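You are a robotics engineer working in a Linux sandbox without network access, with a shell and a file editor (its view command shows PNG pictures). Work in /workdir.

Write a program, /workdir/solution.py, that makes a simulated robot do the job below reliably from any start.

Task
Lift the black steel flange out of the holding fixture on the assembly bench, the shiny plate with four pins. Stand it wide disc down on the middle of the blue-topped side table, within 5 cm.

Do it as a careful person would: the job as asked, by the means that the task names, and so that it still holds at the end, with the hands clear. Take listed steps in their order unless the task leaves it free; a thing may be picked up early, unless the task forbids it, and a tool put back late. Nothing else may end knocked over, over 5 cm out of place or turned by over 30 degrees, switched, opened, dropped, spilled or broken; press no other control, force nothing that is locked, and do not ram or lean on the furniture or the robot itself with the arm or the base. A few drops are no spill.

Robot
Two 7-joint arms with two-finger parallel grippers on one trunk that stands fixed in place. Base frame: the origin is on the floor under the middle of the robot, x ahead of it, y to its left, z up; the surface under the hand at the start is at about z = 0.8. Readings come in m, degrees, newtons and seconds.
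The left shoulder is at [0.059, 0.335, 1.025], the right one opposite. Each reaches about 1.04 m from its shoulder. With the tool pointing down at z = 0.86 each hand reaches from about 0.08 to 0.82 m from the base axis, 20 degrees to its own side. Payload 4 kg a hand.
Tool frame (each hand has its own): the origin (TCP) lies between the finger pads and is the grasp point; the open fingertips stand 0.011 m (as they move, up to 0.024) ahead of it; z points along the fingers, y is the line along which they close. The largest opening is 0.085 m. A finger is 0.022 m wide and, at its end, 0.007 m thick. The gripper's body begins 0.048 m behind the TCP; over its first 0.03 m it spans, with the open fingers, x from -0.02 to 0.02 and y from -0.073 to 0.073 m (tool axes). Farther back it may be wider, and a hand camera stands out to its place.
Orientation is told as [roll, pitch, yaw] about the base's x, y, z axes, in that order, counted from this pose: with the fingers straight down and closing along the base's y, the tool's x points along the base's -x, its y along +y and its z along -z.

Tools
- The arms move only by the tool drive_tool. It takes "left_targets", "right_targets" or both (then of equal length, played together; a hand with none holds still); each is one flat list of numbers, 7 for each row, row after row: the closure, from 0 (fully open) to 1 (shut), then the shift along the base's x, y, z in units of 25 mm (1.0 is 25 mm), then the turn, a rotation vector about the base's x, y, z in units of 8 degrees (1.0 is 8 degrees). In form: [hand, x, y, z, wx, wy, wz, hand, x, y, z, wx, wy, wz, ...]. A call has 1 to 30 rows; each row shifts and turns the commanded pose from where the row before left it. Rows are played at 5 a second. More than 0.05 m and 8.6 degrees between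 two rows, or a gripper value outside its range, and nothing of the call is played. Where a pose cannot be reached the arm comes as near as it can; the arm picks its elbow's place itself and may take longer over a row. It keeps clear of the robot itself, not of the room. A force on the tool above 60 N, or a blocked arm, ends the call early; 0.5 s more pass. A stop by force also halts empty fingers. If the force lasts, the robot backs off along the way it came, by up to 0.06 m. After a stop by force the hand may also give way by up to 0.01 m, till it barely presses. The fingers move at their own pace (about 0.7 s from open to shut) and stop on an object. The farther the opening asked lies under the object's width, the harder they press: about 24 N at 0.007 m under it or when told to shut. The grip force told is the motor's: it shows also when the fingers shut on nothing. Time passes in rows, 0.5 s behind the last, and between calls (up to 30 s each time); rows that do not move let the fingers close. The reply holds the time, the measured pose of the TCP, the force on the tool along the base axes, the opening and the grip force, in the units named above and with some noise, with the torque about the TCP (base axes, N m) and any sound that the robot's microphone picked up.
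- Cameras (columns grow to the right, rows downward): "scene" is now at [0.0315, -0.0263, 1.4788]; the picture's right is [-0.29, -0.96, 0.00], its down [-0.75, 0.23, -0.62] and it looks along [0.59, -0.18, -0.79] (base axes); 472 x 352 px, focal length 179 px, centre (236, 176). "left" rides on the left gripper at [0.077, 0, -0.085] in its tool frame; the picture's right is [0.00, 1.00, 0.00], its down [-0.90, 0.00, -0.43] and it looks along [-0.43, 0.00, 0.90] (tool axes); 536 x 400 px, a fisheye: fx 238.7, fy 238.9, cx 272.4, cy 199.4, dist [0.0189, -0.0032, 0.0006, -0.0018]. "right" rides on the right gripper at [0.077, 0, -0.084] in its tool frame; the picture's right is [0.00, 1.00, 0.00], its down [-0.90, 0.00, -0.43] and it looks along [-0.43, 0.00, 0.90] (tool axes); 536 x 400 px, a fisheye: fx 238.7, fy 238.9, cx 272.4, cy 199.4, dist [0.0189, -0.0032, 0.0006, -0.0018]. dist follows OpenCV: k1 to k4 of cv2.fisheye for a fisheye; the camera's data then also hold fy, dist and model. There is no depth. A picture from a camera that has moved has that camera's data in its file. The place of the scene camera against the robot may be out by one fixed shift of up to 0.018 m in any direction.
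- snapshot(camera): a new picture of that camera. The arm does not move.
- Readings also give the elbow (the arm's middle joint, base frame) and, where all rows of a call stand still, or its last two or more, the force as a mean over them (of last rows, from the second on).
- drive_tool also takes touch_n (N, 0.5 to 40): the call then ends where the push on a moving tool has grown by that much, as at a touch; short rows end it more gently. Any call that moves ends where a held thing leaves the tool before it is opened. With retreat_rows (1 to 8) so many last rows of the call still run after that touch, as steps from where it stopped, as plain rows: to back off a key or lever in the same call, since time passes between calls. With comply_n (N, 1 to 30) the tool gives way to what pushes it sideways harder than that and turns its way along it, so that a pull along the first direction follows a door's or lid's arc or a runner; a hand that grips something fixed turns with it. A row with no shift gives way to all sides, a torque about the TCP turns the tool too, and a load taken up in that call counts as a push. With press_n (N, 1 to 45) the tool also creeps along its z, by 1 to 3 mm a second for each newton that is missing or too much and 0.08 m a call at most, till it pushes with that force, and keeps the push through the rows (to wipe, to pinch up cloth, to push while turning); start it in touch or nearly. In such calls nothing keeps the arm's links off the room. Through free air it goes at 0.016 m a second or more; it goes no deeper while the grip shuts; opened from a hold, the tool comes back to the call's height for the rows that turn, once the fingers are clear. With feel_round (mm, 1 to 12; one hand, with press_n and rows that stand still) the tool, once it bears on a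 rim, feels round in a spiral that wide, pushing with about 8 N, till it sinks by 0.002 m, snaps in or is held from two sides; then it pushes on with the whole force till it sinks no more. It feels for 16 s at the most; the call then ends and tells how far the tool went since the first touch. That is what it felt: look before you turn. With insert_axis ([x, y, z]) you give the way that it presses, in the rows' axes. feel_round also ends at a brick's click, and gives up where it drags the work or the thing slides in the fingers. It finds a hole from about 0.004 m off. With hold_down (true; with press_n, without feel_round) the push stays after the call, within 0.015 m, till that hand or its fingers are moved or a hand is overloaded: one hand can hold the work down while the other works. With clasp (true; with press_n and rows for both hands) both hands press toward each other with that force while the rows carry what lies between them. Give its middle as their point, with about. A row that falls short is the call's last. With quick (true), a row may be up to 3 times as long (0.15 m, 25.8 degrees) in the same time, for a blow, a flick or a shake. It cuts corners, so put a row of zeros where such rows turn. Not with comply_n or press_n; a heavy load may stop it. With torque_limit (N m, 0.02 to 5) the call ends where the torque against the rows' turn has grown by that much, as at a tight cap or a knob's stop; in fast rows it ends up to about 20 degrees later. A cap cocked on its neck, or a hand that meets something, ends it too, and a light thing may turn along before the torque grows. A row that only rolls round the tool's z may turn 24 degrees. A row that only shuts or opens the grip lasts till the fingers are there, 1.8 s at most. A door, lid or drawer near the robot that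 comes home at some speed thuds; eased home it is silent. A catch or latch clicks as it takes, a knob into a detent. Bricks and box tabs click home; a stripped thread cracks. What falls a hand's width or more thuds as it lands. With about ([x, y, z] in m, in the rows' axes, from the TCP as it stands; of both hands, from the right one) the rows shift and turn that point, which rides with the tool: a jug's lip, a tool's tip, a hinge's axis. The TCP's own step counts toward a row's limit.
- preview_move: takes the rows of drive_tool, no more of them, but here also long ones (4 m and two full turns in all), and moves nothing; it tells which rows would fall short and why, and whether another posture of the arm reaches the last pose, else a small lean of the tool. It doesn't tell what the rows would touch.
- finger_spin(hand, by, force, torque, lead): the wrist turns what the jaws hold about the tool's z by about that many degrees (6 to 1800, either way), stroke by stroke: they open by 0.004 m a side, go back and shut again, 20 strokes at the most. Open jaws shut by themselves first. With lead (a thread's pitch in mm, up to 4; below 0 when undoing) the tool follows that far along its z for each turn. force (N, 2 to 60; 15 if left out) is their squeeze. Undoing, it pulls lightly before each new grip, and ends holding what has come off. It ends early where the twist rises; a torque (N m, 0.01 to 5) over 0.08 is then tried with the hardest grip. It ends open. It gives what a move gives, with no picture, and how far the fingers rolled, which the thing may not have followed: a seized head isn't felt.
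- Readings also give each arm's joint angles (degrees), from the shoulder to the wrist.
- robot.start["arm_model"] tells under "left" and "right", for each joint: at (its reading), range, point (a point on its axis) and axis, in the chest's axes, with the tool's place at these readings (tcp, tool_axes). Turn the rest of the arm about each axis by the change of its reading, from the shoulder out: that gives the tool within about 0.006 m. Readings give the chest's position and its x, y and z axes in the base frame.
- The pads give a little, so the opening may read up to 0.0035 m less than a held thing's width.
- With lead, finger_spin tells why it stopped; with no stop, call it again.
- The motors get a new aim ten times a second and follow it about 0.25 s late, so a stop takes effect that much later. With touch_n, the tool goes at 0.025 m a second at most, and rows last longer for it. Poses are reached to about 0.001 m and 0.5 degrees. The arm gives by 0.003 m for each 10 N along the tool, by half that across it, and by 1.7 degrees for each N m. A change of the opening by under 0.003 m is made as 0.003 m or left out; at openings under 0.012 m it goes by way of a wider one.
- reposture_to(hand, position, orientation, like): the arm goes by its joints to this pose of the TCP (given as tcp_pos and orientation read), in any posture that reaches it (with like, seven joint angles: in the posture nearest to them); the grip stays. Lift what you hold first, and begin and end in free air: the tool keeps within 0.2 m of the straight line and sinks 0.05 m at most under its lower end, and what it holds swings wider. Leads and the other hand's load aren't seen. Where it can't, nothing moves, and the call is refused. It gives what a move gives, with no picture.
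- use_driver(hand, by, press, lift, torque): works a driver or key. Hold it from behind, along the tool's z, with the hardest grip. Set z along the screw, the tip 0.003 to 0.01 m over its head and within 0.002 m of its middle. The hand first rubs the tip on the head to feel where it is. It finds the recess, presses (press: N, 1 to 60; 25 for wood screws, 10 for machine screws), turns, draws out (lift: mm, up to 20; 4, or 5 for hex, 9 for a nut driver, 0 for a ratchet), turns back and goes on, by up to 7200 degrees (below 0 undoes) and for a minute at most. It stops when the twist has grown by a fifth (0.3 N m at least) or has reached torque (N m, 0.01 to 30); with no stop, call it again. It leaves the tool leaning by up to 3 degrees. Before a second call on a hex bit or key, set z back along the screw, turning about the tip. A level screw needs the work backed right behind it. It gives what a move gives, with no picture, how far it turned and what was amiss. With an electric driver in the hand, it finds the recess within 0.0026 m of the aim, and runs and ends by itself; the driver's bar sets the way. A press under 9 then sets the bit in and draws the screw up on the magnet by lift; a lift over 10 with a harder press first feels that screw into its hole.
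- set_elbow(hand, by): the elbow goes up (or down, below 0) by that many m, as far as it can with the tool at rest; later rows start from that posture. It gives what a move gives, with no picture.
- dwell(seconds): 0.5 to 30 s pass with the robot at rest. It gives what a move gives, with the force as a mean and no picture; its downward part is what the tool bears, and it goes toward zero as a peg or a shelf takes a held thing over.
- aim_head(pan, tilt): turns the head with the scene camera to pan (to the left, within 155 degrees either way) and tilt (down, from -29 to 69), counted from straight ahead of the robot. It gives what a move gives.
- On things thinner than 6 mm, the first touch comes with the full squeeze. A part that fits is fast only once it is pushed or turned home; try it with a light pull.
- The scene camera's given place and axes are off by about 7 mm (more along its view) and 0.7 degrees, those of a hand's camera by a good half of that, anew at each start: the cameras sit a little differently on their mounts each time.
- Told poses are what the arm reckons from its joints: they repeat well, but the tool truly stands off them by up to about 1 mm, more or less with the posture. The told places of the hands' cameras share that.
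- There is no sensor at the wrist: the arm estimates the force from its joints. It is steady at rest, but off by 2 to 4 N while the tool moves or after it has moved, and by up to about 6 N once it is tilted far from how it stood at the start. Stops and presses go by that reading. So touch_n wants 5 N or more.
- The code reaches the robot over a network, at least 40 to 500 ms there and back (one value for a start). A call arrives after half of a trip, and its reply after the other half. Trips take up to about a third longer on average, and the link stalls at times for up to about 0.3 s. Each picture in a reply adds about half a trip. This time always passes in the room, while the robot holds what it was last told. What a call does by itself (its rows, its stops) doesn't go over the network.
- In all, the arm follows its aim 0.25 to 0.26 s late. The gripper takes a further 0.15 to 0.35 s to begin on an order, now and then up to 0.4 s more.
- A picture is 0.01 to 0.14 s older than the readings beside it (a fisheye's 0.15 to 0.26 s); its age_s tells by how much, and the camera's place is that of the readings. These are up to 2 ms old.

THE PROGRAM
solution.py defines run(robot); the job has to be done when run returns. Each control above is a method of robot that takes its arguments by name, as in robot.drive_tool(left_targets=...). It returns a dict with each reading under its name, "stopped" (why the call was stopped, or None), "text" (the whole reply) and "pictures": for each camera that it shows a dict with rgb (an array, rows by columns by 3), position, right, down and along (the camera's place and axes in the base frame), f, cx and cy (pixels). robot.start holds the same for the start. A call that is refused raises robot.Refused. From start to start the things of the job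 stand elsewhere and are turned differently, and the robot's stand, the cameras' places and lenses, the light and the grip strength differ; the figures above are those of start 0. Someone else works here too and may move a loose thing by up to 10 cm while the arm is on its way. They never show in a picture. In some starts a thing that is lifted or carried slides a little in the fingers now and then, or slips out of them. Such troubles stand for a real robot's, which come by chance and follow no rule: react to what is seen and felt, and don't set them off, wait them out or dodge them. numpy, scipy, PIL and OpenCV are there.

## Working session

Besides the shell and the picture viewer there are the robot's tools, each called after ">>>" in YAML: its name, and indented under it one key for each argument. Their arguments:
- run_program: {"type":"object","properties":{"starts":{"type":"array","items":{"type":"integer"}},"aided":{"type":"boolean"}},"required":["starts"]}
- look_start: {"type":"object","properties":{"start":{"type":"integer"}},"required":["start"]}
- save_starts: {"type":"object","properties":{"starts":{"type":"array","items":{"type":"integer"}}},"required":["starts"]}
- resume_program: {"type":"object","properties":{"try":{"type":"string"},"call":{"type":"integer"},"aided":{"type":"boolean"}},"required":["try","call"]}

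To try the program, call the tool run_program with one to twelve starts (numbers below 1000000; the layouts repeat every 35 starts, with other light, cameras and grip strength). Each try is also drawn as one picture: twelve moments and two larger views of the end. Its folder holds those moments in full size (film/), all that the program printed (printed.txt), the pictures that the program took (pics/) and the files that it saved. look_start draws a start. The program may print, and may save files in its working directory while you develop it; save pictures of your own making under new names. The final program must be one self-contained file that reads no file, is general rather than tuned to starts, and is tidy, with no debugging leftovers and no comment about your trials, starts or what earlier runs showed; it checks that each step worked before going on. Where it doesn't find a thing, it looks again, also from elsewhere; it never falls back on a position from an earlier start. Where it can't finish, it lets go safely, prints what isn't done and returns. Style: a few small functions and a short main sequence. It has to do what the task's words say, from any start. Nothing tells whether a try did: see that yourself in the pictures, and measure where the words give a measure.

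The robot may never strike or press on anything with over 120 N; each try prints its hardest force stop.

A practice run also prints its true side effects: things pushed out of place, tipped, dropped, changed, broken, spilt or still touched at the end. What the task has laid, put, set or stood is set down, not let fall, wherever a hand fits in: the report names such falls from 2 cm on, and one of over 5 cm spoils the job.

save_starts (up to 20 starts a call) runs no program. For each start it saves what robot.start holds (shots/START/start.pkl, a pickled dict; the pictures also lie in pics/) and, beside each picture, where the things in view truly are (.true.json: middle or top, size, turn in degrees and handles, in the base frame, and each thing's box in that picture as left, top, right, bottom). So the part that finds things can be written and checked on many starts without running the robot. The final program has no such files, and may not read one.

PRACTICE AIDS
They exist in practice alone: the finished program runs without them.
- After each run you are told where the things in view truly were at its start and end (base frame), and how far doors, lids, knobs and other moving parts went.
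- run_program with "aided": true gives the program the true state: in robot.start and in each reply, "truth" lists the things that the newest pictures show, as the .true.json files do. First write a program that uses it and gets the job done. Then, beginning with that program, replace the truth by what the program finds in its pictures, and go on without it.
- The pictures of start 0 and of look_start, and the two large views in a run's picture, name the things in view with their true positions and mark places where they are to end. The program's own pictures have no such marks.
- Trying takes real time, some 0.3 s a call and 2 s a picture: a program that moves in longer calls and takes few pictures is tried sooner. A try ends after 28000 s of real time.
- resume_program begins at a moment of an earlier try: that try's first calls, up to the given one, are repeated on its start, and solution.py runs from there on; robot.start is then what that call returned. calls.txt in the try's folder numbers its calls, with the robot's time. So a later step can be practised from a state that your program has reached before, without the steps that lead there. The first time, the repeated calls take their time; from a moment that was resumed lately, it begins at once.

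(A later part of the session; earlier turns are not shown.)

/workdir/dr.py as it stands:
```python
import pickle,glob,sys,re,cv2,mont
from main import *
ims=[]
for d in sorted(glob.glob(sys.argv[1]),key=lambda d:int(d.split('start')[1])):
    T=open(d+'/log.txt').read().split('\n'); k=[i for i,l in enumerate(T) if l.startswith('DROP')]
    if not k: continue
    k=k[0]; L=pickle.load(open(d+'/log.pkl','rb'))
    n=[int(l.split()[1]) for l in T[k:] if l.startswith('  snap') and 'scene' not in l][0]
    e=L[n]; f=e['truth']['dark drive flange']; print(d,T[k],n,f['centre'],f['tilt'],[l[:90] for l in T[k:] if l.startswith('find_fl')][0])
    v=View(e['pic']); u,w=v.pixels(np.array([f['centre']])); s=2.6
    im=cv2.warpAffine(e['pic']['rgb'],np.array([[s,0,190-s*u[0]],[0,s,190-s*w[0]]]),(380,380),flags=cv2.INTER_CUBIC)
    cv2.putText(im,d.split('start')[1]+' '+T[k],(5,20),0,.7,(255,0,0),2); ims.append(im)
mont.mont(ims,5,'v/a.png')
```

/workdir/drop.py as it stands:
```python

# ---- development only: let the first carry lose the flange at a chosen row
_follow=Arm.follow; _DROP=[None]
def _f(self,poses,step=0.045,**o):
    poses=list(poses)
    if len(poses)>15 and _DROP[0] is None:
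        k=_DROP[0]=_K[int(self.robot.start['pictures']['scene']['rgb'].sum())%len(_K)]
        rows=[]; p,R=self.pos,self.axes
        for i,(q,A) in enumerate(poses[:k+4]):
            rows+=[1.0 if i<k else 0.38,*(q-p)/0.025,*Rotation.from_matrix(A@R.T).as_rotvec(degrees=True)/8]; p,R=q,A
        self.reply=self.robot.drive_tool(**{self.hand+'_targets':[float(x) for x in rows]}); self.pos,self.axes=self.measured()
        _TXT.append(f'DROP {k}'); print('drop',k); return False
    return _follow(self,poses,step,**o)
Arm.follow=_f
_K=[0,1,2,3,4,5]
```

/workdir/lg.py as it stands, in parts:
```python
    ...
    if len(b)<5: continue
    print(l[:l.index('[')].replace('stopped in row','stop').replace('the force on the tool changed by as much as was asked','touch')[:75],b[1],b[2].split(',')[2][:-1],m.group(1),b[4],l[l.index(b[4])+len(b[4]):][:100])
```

```bash
cd /workdir; grep -n "" runs/011_start16/log.txt | sed -n 34,100p | cut -c1-230; python dr.py 'runs/011_*' | cut -c1-200
```

```text
34:find_flange 1.2s Flange([0.7903, 0.3488, 0.8682], [0.0, 0.0, 1.0])
35:  drive l t37.4 n18 [0.7907, 0.3482, 0.9104] F[0.9, -1.1, 1.7] w0.0664 g0.0 e[0.4, 0.52, 1.19] j[-28, 68, -77, 64, 79, 68, -37]   T[0.79, 0.35, 0.902] 0
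36:  drive l t39.3 n1 [0.7906, 0.3483, 0.9103] F[1.3, 1.0, 0.8] w0.0481 g35.6 e[0.4, 0.52, 1.19] j[-28, 68, -77, 64, 79, 68, -37]   T[0.79, 0.35, 0.902] 0
37:plan_route 0.0s [[0.79, 0.35, 1.0], [0.71, 0.34, 1.0], [0.64, 0.3, 1.0], [0.59, 0.25, 0.93], [0.55, 0.18, 0.9], [0.52, 0.11, 0.9], [0.49, 0.03, 0.9], [0.48, -0.05, 0.9], [0.46, -0.13, 0.89]]
38:  drive l t41.7 n5 [0.7925, 0.3486, 0.9283] F[0.2, -0.1, -12.6] w0.0481 g35.6 e[0.4, 0.51, 1.2] j[-27, 66, -77, 61, 77, 70, -35]   T[0.792, 0.35, 0.921] 0
39:  drive l t45.1 n14 [0.7931, 0.3482, 1.0374] F[0.4, -0.3, -13.2] w0.0481 g35.5 e[0.39, 0.48, 1.24] j[-23, 61, -82, 47, 74, 82, -26]   T[0.792, 0.349, 1.03] 0
40:  drive l t47.4 n5 [0.7147, 0.3365, 1.0369] F[2.9, 0.0, 1.0] w0.0527 g0.1 e[0.34, 0.52, 1.27] j[-33, 55, -85, 69, 71, 78, -38]   T[0.855, 0.353, 0.905] 123
41:DROP 1
42:carry 0.1s False
43:  drive l t49.7 n1 [0.7148, 0.3369, 1.0384] F[0.6, 0.3, -0.5] w0.0 g28.3 e[0.34, 0.52, 1.27] j[-33, 55, -85, 69, 71, 78, -38]   T[0.855, 0.353, 0.905] 123
44:  drive l t51.3 n1 [0.7146, 0.3367, 1.0377] F[1.7, -0.4, -0.5] w0.0668 g0.1 e[0.34, 0.52, 1.27] j[-33, 55, -85, 69, 71, 78, -38]   T[0.855, 0.353, 0.905] 123
45:  drive l t52.9 n5 [0.7145, 0.336, 1.1181] F[1.4, 0.5, -1.5] w0.0668 g0.1 e[0.33, 0.5, 1.3] j[-29, 50, -86, 56, 67, 87, -30]   T[0.855, 0.353, 0.905] 123
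46:let_go 0.0s False
47:  drive l t54.8 n4 [0.6067, 0.3363, 1.1087] F[1.8, 0.2, 1.1] w0.0848 g0.0 e[0.26, 0.54, 1.33] j[-45, 45, -95, 79, 61, 84, -41]   T[0.855, 0.353, 0.905] 123
48:  snap 6 left T[0.855, 0.353, 0.905] 123
49:best_fit 0.1s q=0.71
50:camera_shift 0.1s [-0.0057, -0.0002, 0.0049]
51:best_fit 0.2s q=0.27
52:best_fit 0.2s q=0.19
53:best_fit 0.2s q=0.27
54:best_fit 0.2s q=0.26
55:find_flange 1.2s None
56:  drive l t57.5 n3 [0.608, 0.3956, 1.1095] F[1.6, -0.6, 0.1] w0.0848 g0.0 e[0.24, 0.57, 1.32] j[-51, 47, -97, 78, 61, 84, -34]   T[0.855, 0.353, 0.905] 123
57:  snap 7 left T[0.855, 0.353, 0.905] 123
58:best_fit 0.1s q=0.71
59:camera_shift 0.1s [-0.0052, 0.0004, 0.0048]
60:best_fit 0.2s q=0.35
61:best_fit 0.2s q=0.19
62:best_fit 0.2s q=0.34
63:best_fit 0.2s q=0.24
64:find_flange 1.1s Flange([0.8344, 0.3459, 0.9238], [-0.062, 0.6738, 0.7363])
65:  snap 8 scene T[0.855, 0.353, 0.905] 123
66:find_brush 0.0s 8 [[0.92, 0.06], [0.96, 0.08]]
67:find_brush 0.0s 1 [[0.9, 0.1]]
68:plan_grasp 0.4s Grasp(-9.179, 37.000, 0.043, 70)
69:  drive l t61.5 n7 [0.8458, 0.4289, 1.0206] F[1.3, -3.1, -1.8] w0.0668 g0.1 e[0.35, 0.63, 1.08] j[-44, 84, -107, 48, 57, 59, -4]   T[0.855, 0.353, 0.905] 123
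70:  snap 9 left T[0.855, 0.353, 0.905] 123
71:best_fit 0.2s q=0.24
72:best_fit 0.2s q=0.27
73:best_fit 0.2s q=0.21
74:best_fit 0.2s q=0.16
75:find_flange 1.1s None
76:  drive l t63.6 n1 [0.8453, 0.4295, 1.0206] F[2.9, -3.4, -0.8] w0.0668 g0.0 e[0.35, 0.63, 1.08] j[-44, 84, -107, 48, 57, 59, -4]   T[0.855, 0.353, 0.905] 123
77:  drive l t65.1 n4 [0.8582, 0.4801, 1.082] F[2.0, -1.2, -0.9] w0.0668 g0.0 e[0.37, 0.59, 1.12] j[-38, 78, -111, 24, 54, 73, 6]   T[0.855, 0.353, 0.905] 123
78:let_go 0.0s False
79:  drive l t67.5 n8 [0.6611, 0.4452, 1.1088] F[2.9, 0.1, -0.5] w0.0848 g0.0 e[0.27, 0.57, 1.3] j[-47, 49, -92, 69, 67, 84, -37]   T[0.855, 0.353, 0.905] 123
80:  snap 10 left T[0.855, 0.353, 0.905] 123
81:best_fit 0.1s q=0.70
82:camera_shift 0.1s [-0.0053, -0.0004, 0.005]
83:best_fit 0.2s q=0.33
84:best_fit 0.2s q=0.18
85:best_fit 0.2s q=0.28
86:best_fit 0.2s q=0.27
87:find_flange 1.2s None
88:  drive l t70.0 n3 [0.6512, 0.503, 1.1081] F[2.1, -1.8, -1.2] w0.0848 g0.0 e[0.25, 0.6, 1.29] j[-53, 51, -94, 68, 67, 85, -30]   T[0.855, 0.353, 0.905] 123
89:  snap 11 left T[0.855, 0.353, 0.905] 123
90:best_fit 0.1s q=0.70
91:camera_shift 0.1s [-0.0048, -0.0001, 0.0048]
92:best_fit 0.2s q=0.24
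93:best_fit 0.2s q=0.29
94:best_fit 0.3s q=0.18
95:best_fit 0.2s q=0.10
96:find_flange 1.2s None
97:  drive l t72.8 n4 [0.6728, 0.3854, 1.1095] F[0.2, 1.0, 0.7] w0.0848 g0.0 e[0.29, 0.53, 1.31] j[-39, 48, -89, 68, 68, 86, -42]   T[0.855, 0.353, 0.905] 123
98:  snap 12 left T[0.855, 0.353, 0.905] 123
99:best_fit 0.1s q=0.71
100:camera_shift 0.1s [-0.0053, -0.001, 0.0049]
runs/011_start1 DROP 2 6 [0.757, 0.258, 0.927] 31 find_flange 1.2s Flange([0.7525, 0.2427, 0.897], [0.0755, 0.4977, 0.8641])
runs/011_start4 DROP 3 6 [0.716, 0.308, 0.926] 31 find_flange 1.2s Flange([0.7171, 0.293, 0.8959], [-0.1036, 0.4931, 0.8638])
runs/011_start6 DROP 3 6 [0.737, 0.251, 0.957] 0 find_flange 1.3s Flange([0.7335, 0.2514, 0.9231], [0.0, 0.0, 1.0])
runs/011_start12 DROP 3 6 [0.737, 0.348, 0.957] 0 find_flange 1.2s Flange([0.7349, 0.3468, 0.9238], [0.0, 0.0, 1.0])
runs/011_start15 DROP 4 6 [0.68, 0.309, 0.902] 0 find_flange 1.2s Flange([0.678, 0.3103, 0.8687], [0.0, 0.0, 1.0])
runs/011_start16 DROP 1 6 [0.855, 0.353, 0.905] 123 find_flange 1.2s None
runs/011_start17 DROP 4 6 [0.699, 0.3, 0.926] 31 find_flange 1.2s Flange([0.7072, 0.2845, 0.8919], [-0.2521, 0.4611, 0.8508])
runs/011_start18 DROP 3 6 [0.753, 0.352, 0.907] 4 find_flange 1.1s Flange([0.7506, 0.3537, 0.8726], [-0.0297, -0.0732, 0.9969])
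```

View /workdir/runs/011_start16/film.png

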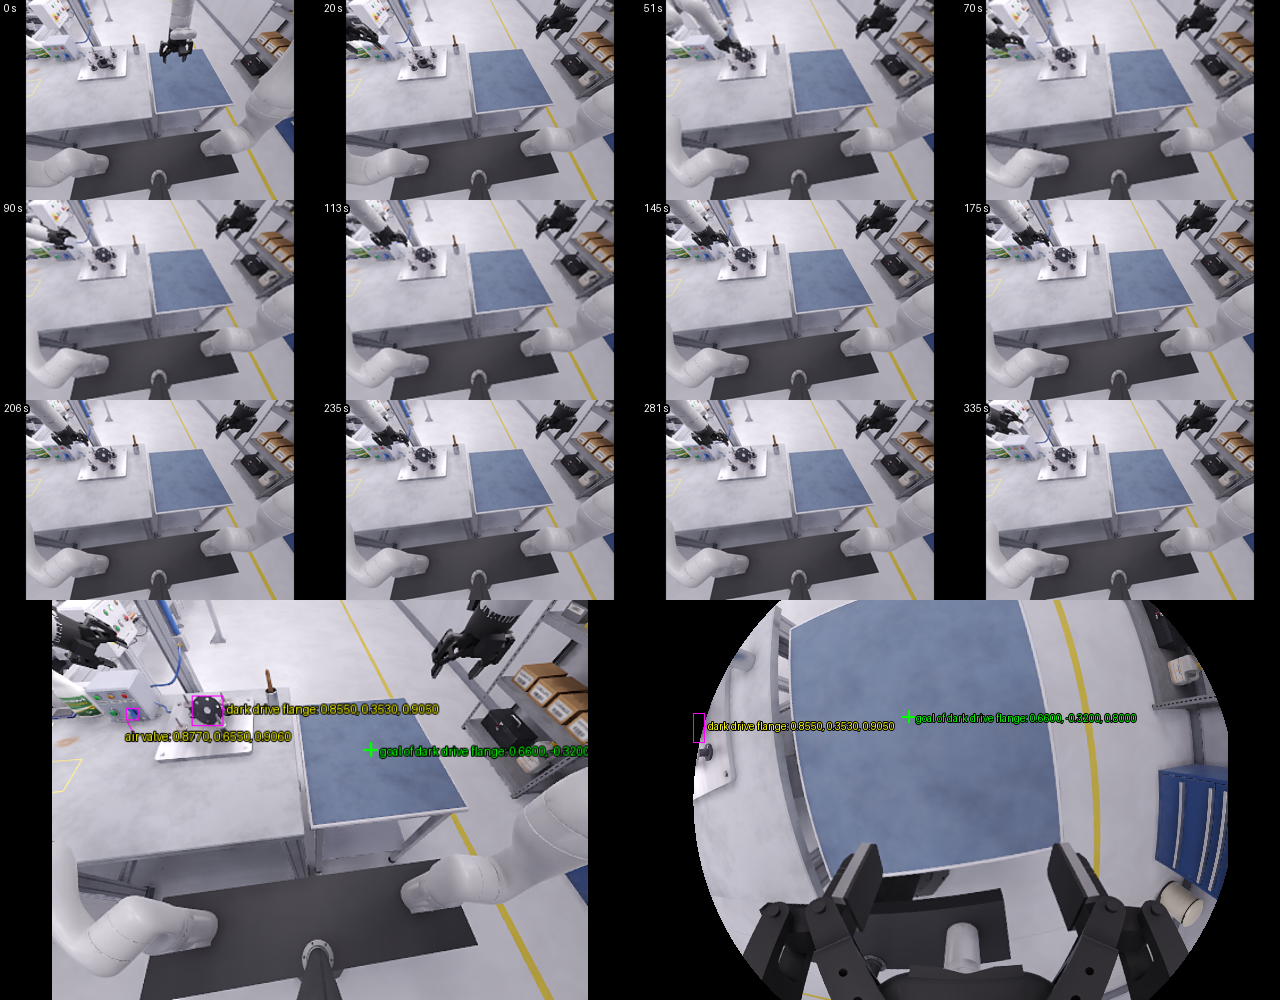

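```bash
cd /workdir && cat main.py dbg.py > solution.py
```

```text
(no output)
```

>>> run_program:
  starts: [19,20,21,23,24,25,27,28,29,30,31,32]
  aided: true

```text
start 19: the program ran to its end; ended at 103 s after 38 calls; force stops 0; side effects: none; picture: runs/012_start19/film.png
truly, at the start (base frame, m): dark drive flange middle [0.79, 0.35, 0.902], turned -90.0 degrees; side table top [0.66, -0.32, 0.8], turned -90.0 degrees
truly, at the end (base frame, m): dark drive flange middle [0.664, -0.318, 0.832], turned -164.0 degrees; side table top [0.66, -0.32, 0.8], turned -90.0 degrees
truly, parts that move: air valve turns from 0 (shut) to 90 (open) degrees: 0 at the start, 0 to 0 on the way, 0 at the end; check button slides from 0 (shut) to 4 (open) mm: -0 at the start, -0 to -0 on the way, -0 at the end
The flange stands on the middle of the side table.

start 20: the program ran to its end; ended at 113 s after 42 calls; force stops 0; side effects: none; picture: runs/012_start20/film.png
truly, at the start (base frame, m): dark drive flange middle [0.79, 0.25, 0.902], turned -90.0 degrees; side table top [0.66, -0.42, 0.8], turned -90.0 degrees
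truly, at the end (base frame, m): dark drive flange middle [0.661, -0.421, 0.832], turned -161.0 degrees; side table top [0.66, -0.42, 0.8], turned -90.0 degrees
truly, parts that move: air valve turns from 0 (shut) to 90 (open) degrees: 0 at the start, 0 to 0 on the way, 0 at the end; check button slides from 0 (shut) to 4 (open) mm: -0 at the start, -0 to -0 on the way, -0 at the end
The flange stands on the middle of the side table.

start 21: the program ran to its end; ended at 107 s after 38 calls; force stops 0; side effects: none; picture: runs/012_start21/film.png
truly, at the start (base frame, m): dark drive flange middle [0.79, 0.3, 0.902], turned -90.0 degrees; side table top [0.66, -0.37, 0.8], turned -90.0 degrees
truly, at the end (base frame, m): dark drive flange middle [0.659, -0.368, 0.832], turned -162.0 degrees; side table top [0.66, -0.37, 0.8], turned -90.0 degrees
truly, parts that move: air valve turns from 0 (shut) to 90 (open) degrees: 0 at the start, 0 to 0 on the way, 0 at the end; check button slides from 0 (shut) to 4 (open) mm: -0 at the start, -0 to -0 on the way, -0 at the end
The flange stands on the middle of the side table.

start 23: the program ran to its end; ended at 107 s after 38 calls; force stops 0; side effects: none; picture: runs/012_start23/film.png
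truly, at the start (base frame, m): dark drive flange middle [0.79, 0.3, 0.902], turned -90.0 degrees; side table top [0.66, -0.37, 0.8], turned -90.0 degrees
truly, at the end (base frame, m): dark drive flange middle [0.659, -0.372, 0.832], turned -168.0 degrees; side table top [0.66, -0.37, 0.8], turned -90.0 degrees
truly, parts that move: air valve turns from 0 (shut) to 90 (open) degrees: 0 at the start, 0 to 0 on the way, 0 at the end; check button slides from 0 (shut) to 4 (open) mm: -0 at the start, -0 to -0 on the way, -0 at the end
The flange stands on the middle of the side table.

start 24: the program ran to its end; ended at 111 s after 42 calls; force stops 0; side effects: none; picture: runs/012_start24/film.png
truly, at the start (base frame, m): dark drive flange middle [0.84, 0.3, 0.902], turned -90.0 degrees; side table top [0.71, -0.37, 0.8], turned -90.0 degrees
truly, at the end (base frame, m): dark drive flange middle [0.713, -0.368, 0.832], turned -138.0 degrees; side table top [0.71, -0.37, 0.8], turned -90.0 degrees
truly, parts that move: air valve turns from 0 (shut) to 90 (open) degrees: 0 at the start, 0 to 0 on the way, 0 at the end; check button slides from 0 (shut) to 4 (open) mm: -0 at the start, -0 to -0 on the way, -0 at the end
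The flange stands on the middle of the side table.

start 25: the program ran to its end; ended at 103 s after 38 calls; force stops 0; side effects: none; picture: runs/012_start25/film.png
truly, at the start (base frame, m): dark drive flange middle [0.79, 0.25, 0.902], turned -90.0 degrees; side table top [0.66, -0.42, 0.8], turned -90.0 degrees
truly, at the end (base frame, m): dark drive flange middle [0.665, -0.422, 0.832], turned -150.0 degrees; side table top [0.66, -0.42, 0.8], turned -90.0 degrees
truly, parts that move: air valve turns from 0 (shut) to 90 (open) degrees: 0 at the start, 0 to 0 on the way, 0 at the end; check button slides from 0 (shut) to 4 (open) mm: -0 at the start, -0 to -0 on the way, -0 at the end
The flange stands on the middle of the side table.

start 27: the program ran to its end; ended at 119 s after 47 calls; force stops 0; side effects: none; picture: runs/012_start27/film.png
truly, at the start (base frame, m): dark drive flange middle [0.79, 0.3, 0.902], turned -90.0 degrees; side table top [0.66, -0.37, 0.8], turned -90.0 degrees
truly, at the end (base frame, m): dark drive flange middle [0.66, -0.369, 0.832], turned -157.0 degrees; side table top [0.66, -0.37, 0.8], turned -90.0 degrees
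truly, parts that move: air valve turns from 0 (shut) to 90 (open) degrees: 0 at the start, 0 to 0 on the way, 0 at the end; check button slides from 0 (shut) to 4 (open) mm: -0 at the start, -0 to -0 on the way, -0 at the end
The flange stands on the middle of the side table.

start 28: the program ran to its end; ended at 98 s after 38 calls; force stops 0; side effects: none; picture: runs/012_start28/film.png
truly, at the start (base frame, m): dark drive flange middle [0.815, 0.309, 0.902], turned 89.0 degrees; side table top [0.66, -0.37, 0.8], turned -90.0 degrees
truly, at the end (base frame, m): dark drive flange middle [0.665, -0.376, 0.832], turned 16.0 degrees; side table top [0.66, -0.37, 0.8], turned -90.0 degrees
truly, parts that move: air valve turns from 0 (shut) to 90 (open) degrees: 0 at the start, 0 to 0 on the way, 0 at the end; check button slides from 0 (shut) to 4 (open) mm: -0 at the start, -0 to -0 on the way, -0 at the end
The flange stands on the middle of the side table.

start 29: the program ran to its end; ended at 113 s after 40 calls; force stops 0; side effects: none; picture: runs/012_start29/film.png
truly, at the start (base frame, m): dark drive flange middle [0.79, 0.25, 0.902], turned -90.0 degrees; side table top [0.66, -0.42, 0.8], turned -90.0 degrees
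truly, at the end (base frame, m): dark drive flange middle [0.664, -0.422, 0.832], turned -173.0 degrees; side table top [0.66, -0.42, 0.8], turned -90.0 degrees
truly, parts that move: air valve turns from 0 (shut) to 90 (open) degrees: 0 at the start, 0 to 0 on the way, 0 at the end; check button slides from 0 (shut) to 4 (open) mm: -0 at the start, -0 to -0 on the way, -0 at the end
The flange stands on the middle of the side table.

start 30: the program ran to its end; ended at 110 s after 38 calls; force stops 0; side effects: none; picture: runs/012_start30/film.png
truly, at the start (base frame, m): dark drive flange middle [0.84, 0.3, 0.902], turned -90.0 degrees; side table top [0.71, -0.37, 0.8], turned -90.0 degrees
truly, at the end (base frame, m): dark drive flange middle [0.711, -0.373, 0.832], turned -138.0 degrees; side table top [0.71, -0.37, 0.8], turned -90.0 degrees
truly, parts that move: air valve turns from 0 (shut) to 90 (open) degrees: 0 at the start, 0 to 0 on the way, 0 at the end; check button slides from 0 (shut) to 4 (open) mm: -0 at the start, -0 to -0 on the way, -0 at the end
The flange stands on the middle of the side table.

start 31: the program ran to its end; ended at 104 s after 38 calls; force stops 0; side effects: none; picture: runs/012_start31/film.png
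truly, at the start (base frame, m): dark drive flange middle [0.79, 0.35, 0.902], turned -90.0 degrees; side table top [0.66, -0.32, 0.8], turned -90.0 degrees
truly, at the end (base frame, m): dark drive flange middle [0.664, -0.319, 0.832], turned -163.0 degrees; side table top [0.66, -0.32, 0.8], turned -90.0 degrees
truly, parts that move: air valve turns from 0 (shut) to 90 (open) degrees: 0 at the start, 0 to 0 on the way, 0 at the end; check button slides from 0 (shut) to 4 (open) mm: -0 at the start, -0 to -0 on the way, -0 at the end
The flange stands on the middle of the side table.

start 32: the program ran to its end; ended at 118 s after 38 calls; force stops 0; side effects: none; picture: runs/012_start32/film.png
truly, at the start (base frame, m): dark drive flange middle [0.84, 0.3, 0.902], turned -90.0 degrees; side table top [0.71, -0.37, 0.8], turned -90.0 degrees
truly, at the end (base frame, m): dark drive flange middle [0.707, -0.369, 0.832], turned -144.0 degrees; side table top [0.71, -0.37, 0.8], turned -90.0 degrees
truly, parts that move: air valve turns from 0 (shut) to 90 (open) degrees: 0 at the start, 0 to 0 on the way, 0 at the end; check button slides from 0 (shut) to 4 (open) mm: -0 at the start, -0 to -0 on the way, -0 at the end
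The flange stands on the middle of the side table.
```

```bash
cd /workdir; for s in 20 24 27 29; do echo == $s; grep -v best_fit runs/012_start$s/log.txt | sed -n '14,200p' | sed -E 's/ e\[.*j\[[^]]*\]//; s/stopped in row/ROW/; s/: the force on the tool changed by as much as was a//' | grep -v -e camera_shift -e find_brush -e plan_route | cut -c1-150 | head -42; done
```

```text
== 20
find_flange 1.3s Flange([0.7893, 0.2513, 0.8701], [0.0, 0.0, 1.0])
find_posts 1.0s [[0.8751, 0.3221, 0.8701], [0.7351, 0.3205, 0.8701], [0.7367, 0.1805, 0.8701], [0.8767, 0.1821, 0.8701]]
  snap 4 scene T[0.79, 0.25, 0.902] 0
plan_grasp 0.5s Grasp(-1.509, 28.000, 0.043, 70)
  drive l t28.9 n5 [0.789, 0.252, 1.0002] F[2.0, -2.8, 1.3] w0.0664 g0.1   T[0.79, 0.25, 0.902] 0
  set_e l t32.4 n0 [0.7885, 0.2528, 1.0004] F[-0.2, -1.4, 2.4] w0.0664 g0.0   T[0.79, 0.25, 0.902] 0
  snap 5 left T[0.79, 0.25, 0.902] 0
find_flange 1.3s Flange([0.7902, 0.2497, 0.8691], [0.0, 0.0, 1.0])
  drive l t38.5 n18 [0.7905, 0.2501, 0.912] F[0.7, -1.7, 0.9] w0.0664 g0.1   T[0.79, 0.25, 0.902] 0
  drive l t40.6 n1 [0.7904, 0.2498, 0.9121] F[0.5, -1.0, 0.9] w0.0481 g28.0   T[0.79, 0.25, 0.903] 0
  drive l t43.6 n5 [0.7898, 0.2487, 0.9306] F[1.0, -1.5, -11.5] w0.0481 g27.8   T[0.789, 0.249, 0.921] 0
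  drive l t47.3 n14 [0.79, 0.2493, 1.0407] F[0.6, -0.9, -11.3] w0.0481 g27.4   T[0.789, 0.25, 1.031] 0
  drive l t52.4 n18 [0.5348, 0.061, 0.9466] F[1.3, -1.4, -8.9] w0.0481 g27.9   T[0.534, 0.061, 0.936] 1
  drive l t57.5 n18 [0.4547, -0.2653, 0.8758] F[0.4, -1.5, -10.6] w0.0481 g27.7   T[0.454, -0.265, 0.866] 1
carry 0.5s True
  drive l t61.5 n19 [0.4544, -0.2645, 0.8425] F[-2.1, -0.8, -5.5] w0.0481 g27.4 ROW 16 (left hand)  T[0.454, -0.264, 0.832] 0
  drive l t64.5 n1 [0.454, -0.2638, 0.8417] F[-0.4, -2.5, 0.3] w0.0668 g0.2   T[0.454, -0.263, 0.832] 0
  drive l t66.2 n5 [0.4547, -0.265, 0.9216] F[0.5, -2.6, 1.5] w0.0668 g0.1   T[0.454, -0.263, 0.832] 0
let_go 0.0s True
  drive l t71.7 n20 [0.5014, 0.4121, 1.1945] F[0.1, -1.0, 0.6] w0.0851 g0.0   T[0.454, -0.263, 0.832] 0
  drive r t74.0 n7 [0.3951, -0.2747, 1.0403] F[-1.1, -1.1, -2.5] w0.0851 g0.0   T[0.454, -0.263, 0.832] 0
  snap 6 right T[0.454, -0.263, 0.832] 0
find_flange 1.4s Flange([0.4528, -0.2637, 0.8003], [0.0, 0.0, 1.0])
plan_grasp 0.0s Grasp(10.046, 13.000, 0.043, 10)
  drive r t77.3 n3 [0.4522, -0.2638, 0.9295] F[0.1, -1.8, -1.0] w0.0664 g0.1   T[0.429, -0.275, 0.832] 0
  snap 7 right T[0.407, -0.285, 0.832] 0
find_flange 1.2s Flange([0.4152, -0.2813, 0.7982], [0.0, 0.0, 1.0])
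plan_grasp 0.0s Grasp(8.334, 13.000, 0.043, 10)
  drive r t79.8 n1 [0.4158, -0.2808, 0.9286] F[0.6, -1.2, -1.5] w0.0664 g0.0   T[0.407, -0.285, 0.832] 0
  snap 8 right T[0.407, -0.285, 0.832] 0
find_flange 1.5s Flange([0.4058, -0.2854, 0.7986], [0.0, 0.0, 1.0])
plan_grasp 0.0s Grasp(7.902, 13.000, 0.043, 10)
  drive r t82.6 n1 [0.406, -0.2855, 0.9282] F[0.2, -1.3, -1.1] w0.0664 g0.0   T[0.407, -0.285, 0.832] 0
  snap 9 right T[0.407, -0.285, 0.832] 0
find_flange 1.2s Flange([0.4056, -0.2856, 0.7988], [0.0, 0.0, 1.0])
  drive r t88.6 n18 [0.4053, -0.2855, 0.8419] F[-0.4, 0.1, -0.8] w0.0664 g0.0   T[0.407, -0.285, 0.832] 0
  drive r t90.8 n1 [0.4052, -0.2854, 0.8424] F[0.4, 2.7, -1.1] w0.0481 g28.1   T[0.407, -0.285, 0.833] 0
  drive r t92.7 n5 [0.4053, -0.2858, 0.86] F[-1.2, 0.1, -13.0] w0.0481 g27.0   T[0.407, -0.286, 0.85] 0
  drive r t93.8 n2 [0.4048, -0.2861, 0.8752] F[0.7, -1.1, -12.8] w0.0481 g27.1   T[0.406, -0.286, 0.865] 0
  drive r t98.7 n17 [0.6604, -0.421, 0.8748] F[-0.2, -1.0, -14.4] w0.0481 g27.7   T[0.662, -0.421, 0.865] 1
carry 0.2s True
  drive r t102.8 n19 [0.6611, -0.4208, 0.8426] F[-0.8, 0.0, -6.7] w0.0481 g27.3 ROW 16 (right hand): the force on the tool changed by as much as was  
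== 24
find_flange 1.4s Flange([0.8382, 0.3023, 0.8726], [0.0, 0.0, 1.0])
find_posts 1.2s [[0.9241, 0.3726, 0.8726], [0.7841, 0.3718, 0.8726], [0.7849, 0.2318, 0.8726], [0.9249, 0.2326, 0.8726]]
  snap 4 scene T[0.84, 0.3, 0.902] 0
plan_grasp 0.5s Grasp(-12.352, 40.000, 0.051, 70)
  drive l t29.4 n5 [0.8378, 0.3022, 1.0029] F[-0.4, -1.9, 2.6] w0.0662 g0.1   T[0.84, 0.3, 0.902] 0
  set_e l t33.2 n0 [0.8381, 0.3028, 1.0022] F[-0.6, 0.0, 1.6] w0.0662 g0.1   T[0.84, 0.3, 0.902] 0
  snap 5 left T[0.84, 0.3, 0.902] 0
find_flange 1.2s Flange([0.8395, 0.3014, 0.8703], [0.0, 0.0, 1.0])
  drive l t39.0 n17 [0.8395, 0.3021, 0.9206] F[-2.4, -3.2, -0.4] w0.0662 g0.1   T[0.84, 0.3, 0.902] 0
  drive l t41.1 n1 [0.8393, 0.3013, 0.9213] F[-2.7, -3.8, 0.3] w0.0462 g43.9   T[0.84, 0.3, 0.902] 0
  drive l t44.0 n5 [0.8393, 0.3017, 0.9394] F[-1.1, -1.0, -12.2] w0.0462 g43.1   T[0.84, 0.3, 0.921] 0
  drive l t47.7 n14 [0.8395, 0.3014, 1.0508] F[1.2, -0.6, -11.2] w0.0462 g43.4   T[0.84, 0.3, 1.032] 0
  drive l t52.9 n18 [0.5874, 0.1103, 0.9553] F[-0.3, -1.7, -11.1] w0.0462 g43.0   T[0.588, 0.109, 0.937] 0
  drive l t58.0 n18 [0.5106, -0.2144, 0.8816] F[0.2, -0.3, -11.7] w0.0462 g43.2   T[0.51, -0.215, 0.859] 6
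carry 0.2s True
  drive l t61.7 n22 [0.509, -0.2137, 0.8552] F[-1.0, -0.2, -9.6] w0.0462 g43.1 ROW 14 (left hand)  T[0.508, -0.215, 0.833] 0
  drive l t63.8 n1 [0.5098, -0.215, 0.854] F[-0.1, 0.6, 0.9] w0.0659 g0.2   T[0.51, -0.216, 0.832] 0
  drive l t65.4 n4 [0.5101, -0.2147, 0.9345] F[-0.6, -0.1, -0.9] w0.0659 g0.0   T[0.51, -0.216, 0.832] 0
let_go 0.0s True
  drive l t70.0 n19 [0.5005, 0.4118, 1.1953] F[-1.0, -1.6, -0.4] w0.0851 g0.0   T[0.51, -0.216, 0.832] 0
  drive r t72.5 n7 [0.4525, -0.2296, 1.0396] F[0.5, -1.6, 1.5] w0.0851 g0.1   T[0.51, -0.216, 0.832] 0
  snap 6 right T[0.51, -0.216, 0.832] 0
find_flange 1.3s Flange([0.5087, -0.2161, 0.8012], [0.0, 0.0, 1.0])
plan_grasp 0.0s Grasp(14.818, 13.000, 0.043, 10)
  drive r t75.7 n3 [0.5089, -0.2165, 0.9307] F[0.1, -0.3, 0.7] w0.0662 g0.0   T[0.508, -0.219, 0.832] 0
  snap 7 right T[0.474, -0.272, 0.832] 0
find_flange 1.2s Flange([0.5034, -0.2255, 0.7993], [0.0, 0.0, 1.0])
plan_grasp 0.0s Grasp(13.849, 13.000, 0.043, 10)
  drive r t78.6 n1 [0.5027, -0.2258, 0.93] F[0.6, -0.6, 0.8] w0.0662 g0.1   T[0.464, -0.288, 0.832] 0
  snap 8 right T[0.464, -0.288, 0.832] 0
find_flange 1.9s Flange([0.4652, -0.288, 0.8009], [0.0, 0.0, 1.0])
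plan_grasp 0.0s Grasp(6.623, 13.000, 0.043, 10)
  drive r t82.2 n2 [0.4653, -0.2884, 0.9311] F[3.0, 0.7, 0.3] w0.0662 g0.0   T[0.464, -0.288, 0.832] 0
  snap 9 right T[0.464, -0.288, 0.832] 0
find_flange 1.3s Flange([0.4635, -0.2877, 0.7992], [0.0, 0.0, 1.0])
  drive r t88.4 n18 [0.4639, -0.2873, 0.8421] F[-0.1, -0.4, 2.0] w0.0662 g0.1   T[0.464, -0.288, 0.832] 0
  drive r t90.3 n1 [0.4639, -0.2877, 0.8423] F[-1.9, -2.8, 4.8] w0.0466 g43.2   T[0.464, -0.288, 0.832] 0
  drive r t92.2 n5 [0.4634, -0.2881, 0.86] F[-0.1, -2.7, -13.6] w0.0462 g41.4   T[0.464, -0.288, 0.85] 0
  drive r t93.4 n2 [0.4639, -0.2881, 0.875] F[0.3, -0.7, -11.0] w0.0462 g41.0   T[0.464, -0.288, 0.865] 0
  drive r t97.6 n16 [0.7121, -0.3678, 0.8727] F[0.2, -2.3, -11.5] w0.0462 g41.4   T[0.713, -0.368, 0.859] 0
carry 0.1s True
  drive r t101.1 n19 [0.7126, -0.3677, 0.8467] F[0.5, 0.1, -4.7] w0.0462 g41.0 ROW 14 (right hand): the force on the tool changed by as much as was   
== 27
find_flange 1.6s Flange([0.789, 0.3005, 0.8705], [0.0, 0.0, 1.0])
find_posts 1.2s [[0.8761, 0.3715, 0.8705], [0.7361, 0.3705, 0.8705], [0.7371, 0.2305, 0.8705], [0.8771, 0.2315, 0.8705]]
  snap 4 scene T[0.79, 0.3, 0.902] 0
plan_grasp 0.5s Grasp(-2.687, 25.000, 0.043, 70)
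  drive l t29.2 n5 [0.7895, 0.3011, 1.0003] F[0.4, 0.2, 1.6] w0.0665 g0.1   T[0.79, 0.3, 0.902] 0
  set_e l t32.6 n0 [0.7891, 0.3013, 1.0001] F[-0.7, -0.7, 1.0] w0.0665 g0.0   T[0.79, 0.3, 0.902] 0
  snap 5 left T[0.79, 0.3, 0.902] 0
find_flange 1.6s Flange([0.7904, 0.3003, 0.8695], [0.0, 0.0, 1.0])
  drive l t39.5 n18 [0.79, 0.2993, 0.9126] F[-0.4, -0.8, 2.2] w0.0665 g0.0   T[0.79, 0.3, 0.902] 0
  drive l t41.3 n1 [0.7899, 0.2998, 0.9129] F[-0.4, -0.9, 0.6] w0.0479 g27.9   T[0.79, 0.3, 0.903] 0
  drive l t43.8 n5 [0.7912, 0.3001, 0.9303] F[-0.8, -0.6, -11.7] w0.0479 g27.5   T[0.791, 0.3, 0.92] 0
  drive l t47.3 n14 [0.7906, 0.3002, 1.0407] F[-0.7, -1.2, -12.1] w0.0479 g27.2   T[0.791, 0.3, 1.03] 0
  drive l t52.3 n18 [0.5351, 0.1117, 0.946] F[-0.8, 0.0, -10.9] w0.0479 g27.6   T[0.535, 0.111, 0.936] 1
  drive l t56.8 n18 [0.4553, -0.2156, 0.8762] F[0.9, 0.5, -11.4] w0.0479 g27.6   T[0.455, -0.216, 0.866] 0
carry 0.1s True
  drive l t60.5 n19 [0.455, -0.2144, 0.843] F[0.3, 0.9, -4.6] w0.0479 g27.9 ROW 16 (left hand)  T[0.455, -0.215, 0.832] 0
  drive l t62.4 n1 [0.4551, -0.2146, 0.8434] F[1.2, 0.2, 1.6] w0.0668 g0.1   T[0.455, -0.215, 0.832] 0
  drive l t63.9 n4 [0.4552, -0.2157, 0.9228] F[0.6, -0.2, 0.8] w0.0668 g0.1   T[0.455, -0.215, 0.832] 0
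let_go 0.0s True
  drive l t69.1 n19 [0.5005, 0.4129, 1.1945] F[0.4, -0.2, 1.4] w0.0852 g0.1   T[0.455, -0.215, 0.832] 0
  drive r t71.9 n7 [0.3991, -0.2331, 1.0404] F[-0.6, 1.3, 0.8] w0.0852 g0.0   T[0.455, -0.215, 0.832] 0
  snap 6 right T[0.455, -0.215, 0.832] 0
find_flange 1.4s Flange([0.4534, -0.2149, 0.802], [0.0, 0.0, 1.0])
plan_grasp 0.0s Grasp(17.027, 13.000, 0.043, 10)
  drive r t75.2 n3 [0.4533, -0.214, 0.9311] F[-0.3, -0.2, -0.2] w0.066 g0.1   T[0.455, -0.215, 0.832] 0
  snap 7 right T[0.455, -0.215, 0.832] 0
find_flange 1.2s Flange([0.4536, -0.2149, 0.8002], [0.0, 0.0, 1.0])
  drive r t80.9 n18 [0.4571, -0.2147, 0.8473] F[5.1, 1.9, 4.8] w0.0665 g0.1   T[0.437, -0.271, 0.832] 0
  drive r t83.3 n1 [0.4533, -0.2156, 0.8444] F[-1.0, 0.1, -0.4] w0.0 g22.6   T[0.437, -0.269, 0.832] 0
  drive r t84.2 n1 [0.4534, -0.2156, 0.8445] F[-0.9, 0.3, -0.5] w0.0 g22.6   T[0.437, -0.269, 0.832] 0
  drive r t85.9 n1 [0.4544, -0.2132, 0.8449] F[-0.7, 2.9, 1.9] w0.0656 g0.0   T[0.437, -0.275, 0.832] 0
  drive r t87.4 n4 [0.4532, -0.215, 0.9242] F[-0.4, 1.4, -0.1] w0.066 g0.1   T[0.437, -0.275, 0.832] 0
let_go 0.0s False
  drive r t89.0 n5 [0.3959, -0.2326, 1.0394] F[-1.4, 0.4, 0.9] w0.0852 g0.0   T[0.437, -0.275, 0.832] 0
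  snap 8 right T[0.437, -0.275, 0.832] 0
find_flange 1.1s Flange([0.4344, -0.275, 0.8005], [0.0, 0.0, 1.0])
plan_grasp 0.0s Grasp(9.101, 13.000, 0.043, 10)
  drive r t91.9 n3 [0.4342, -0.2753, 0.9302] F[-0.3, 1.3, 0.2] w0.0672 g0.0   T[0.437, -0.275, 0.832] 0
  snap 9 right T[0.437, -0.275, 0.832] 0
find_flange 1.1s Flange([0.4355, -0.2756, 0.7997], [0.0, 0.0, 1.0])
  drive r t97.5 n18 [0.435, -0.2752, 0.843] F[-0.3, 0.6, -0.7] w0.0672 g0.2   T[0.437, -0.275, 0.832] 0
  drive r t99.3 n1 [0.4352, -0.2753, 0.8432] F[-0.7, 2.5, -0.4] w0.0479 g27.8   T[0.436, -0.276, 0.832] 0
== 29
find_flange 1.3s Flange([0.7908, 0.25, 0.8706], [0.0, 0.0, 1.0])
find_posts 1.1s [[0.8781, 0.3193, 0.8706], [0.7382, 0.3199, 0.8706], [0.7376, 0.1799, 0.8706], [0.8776, 0.1793, 0.8706]]
  snap 4 scene T[0.79, 0.25, 0.902] 0
plan_grasp 0.5s Grasp(-1.597, 28.000, 0.043, 70)
  drive l t28.9 n5 [0.7909, 0.2501, 1.0019] F[0.4, 0.5, -0.5] w0.0664 g0.0   T[0.79, 0.25, 0.902] 0
  set_e l t32.4 n0 [0.7905, 0.2511, 1.001] F[0.1, 0.6, -1.7] w0.0664 g0.1   T[0.79, 0.25, 0.902] 0
  snap 5 left T[0.79, 0.25, 0.902] 0
find_flange 1.4s Flange([0.7914, 0.2505, 0.8687], [0.0, 0.0, 1.0])
  drive l t39.5 n19 [0.7912, 0.2513, 0.9111] F[1.0, -1.1, 0.2] w0.0664 g0.0   T[0.79, 0.25, 0.902] 0
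  drive l t41.5 n1 [0.791, 0.2508, 0.911] F[1.5, -0.8, 0.7] w0.048 g35.5   T[0.79, 0.25, 0.902] 0
  drive l t44.3 n5 [0.7914, 0.2511, 0.9293] F[-0.7, -0.3, -12.9] w0.048 g36.0   T[0.79, 0.25, 0.921] 0
  drive l t47.9 n14 [0.7914, 0.2499, 1.0401] F[-0.9, 1.0, -14.1] w0.048 g35.6   T[0.79, 0.249, 1.032] 0
  drive l t53.0 n18 [0.5387, 0.0584, 0.9459] F[0.2, 0.4, -12.3] w0.048 g35.7   T[0.538, 0.059, 0.937] 0
  drive l t58.0 n18 [0.4604, -0.2694, 0.8737] F[0.1, -0.4, -13.7] w0.048 g36.1   T[0.459, -0.269, 0.865] 0
carry 0.3s True
  drive l t62.0 n19 [0.4601, -0.2696, 0.841] F[1.0, 0.2, -7.8] w0.048 g35.8 ROW 16 (left hand)  T[0.459, -0.269, 0.833] 0
  drive l t64.5 n1 [0.4596, -0.2694, 0.8388] F[0.1, -1.3, 1.1] w0.0664 g0.1   T[0.459, -0.269, 0.832] 0
  drive l t66.2 n5 [0.4603, -0.2692, 0.9198] F[-0.6, -1.2, 0.9] w0.0664 g0.1   T[0.459, -0.269, 0.832] 0
let_go 0.0s True
  drive l t71.2 n21 [0.4996, 0.4126, 1.1939] F[-0.1, 0.0, -1.0] w0.0852 g0.1   T[0.459, -0.269, 0.832] 0
  drive r t73.3 n7 [0.4003, -0.2775, 1.0395] F[2.6, -0.5, -0.9] w0.0852 g0.1   T[0.459, -0.269, 0.832] 0
  snap 6 right T[0.459, -0.269, 0.832] 0
find_flange 1.3s Flange([0.4599, -0.2691, 0.8015], [0.0, 0.0, 1.0])
plan_grasp 0.0s Grasp(9.235, 13.000, 0.043, 10)
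  drive r t76.6 n3 [0.4603, -0.2701, 0.9317] F[0.7, -1.7, -1.4] w0.0664 g0.1   T[0.462, -0.221, 0.832] 0
  snap 7 right T[0.462, -0.213, 0.832] 0
find_flange 1.3s Flange([0.4631, -0.2134, 0.7994], [0.0, 0.0, 1.0])
plan_grasp 0.0s Grasp(16.620, 13.000, 0.043, 10)
  drive r t79.3 n2 [0.4634, -0.213, 0.9296] F[1.9, -0.2, -0.5] w0.0664 g0.0   T[0.462, -0.213, 0.832] 0
  snap 8 right T[0.462, -0.213, 0.832] 0
find_flange 1.4s Flange([0.4625, -0.2132, 0.7996], [0.0, 0.0, 1.0])
  drive r t86.2 n18 [0.4635, -0.2128, 0.8423] F[0.6, -1.1, 0.4] w0.0664 g0.1   T[0.462, -0.213, 0.832] 0
  drive r t88.2 n1 [0.4633, -0.213, 0.8423] F[0.1, -1.5, 0.5] w0.0468 g35.3   T[0.462, -0.213, 0.832] 0
  drive r t90.1 n5 [0.4623, -0.2129, 0.8606] F[0.9, -2.1, -13.1] w0.0464 g33.1   T[0.461, -0.213, 0.85] 0
  drive r t93.1 n11 [0.4623, -0.2135, 0.9454] F[0.9, -2.7, -12.7] w0.0464 g33.1   T[0.462, -0.214, 0.935] 0
  drive r t98.1 n17 [0.6647, -0.4221, 0.874] F[1.1, -0.7, -13.1] w0.0464 g33.2   T[0.664, -0.422, 0.863] 1
carry 0.2s True
  drive r t101.9 n19 [0.665, -0.4227, 0.8437] F[1.7, -0.7, -7.3] w0.0464 g33.0 ROW 15 (right hand): the force on the tool changed by as much as was   
  drive r t105.1 n1 [0.6637, -0.4221, 0.8428] F[1.1, -0.9, 0.2] w0.066 g0.0   T[0.664, -0.422, 0.832] 0
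  drive r t106.7 n4 [0.6641, -0.4219, 0.9216] F[1.0, -1.2, -1.4] w0.066 g0.2   T[0.664, -0.422, 0.832] 0
let_go 0.0s True
  drive r t109.4 n6 [0.5719, -0.4085, 1.0401] F[2.5, -0.5, -1.3] w0.0852 g0.0   T[0.664, -0.422, 0.832] 0
```

```bash
cd /workdir && sed -i 's/^_K=.*/_K=[6,8,10,12,26,27,28,29,30,31]/' drop.py && cat main.py dbg.py drop.py > solution.py
```

```text
(no output)
```

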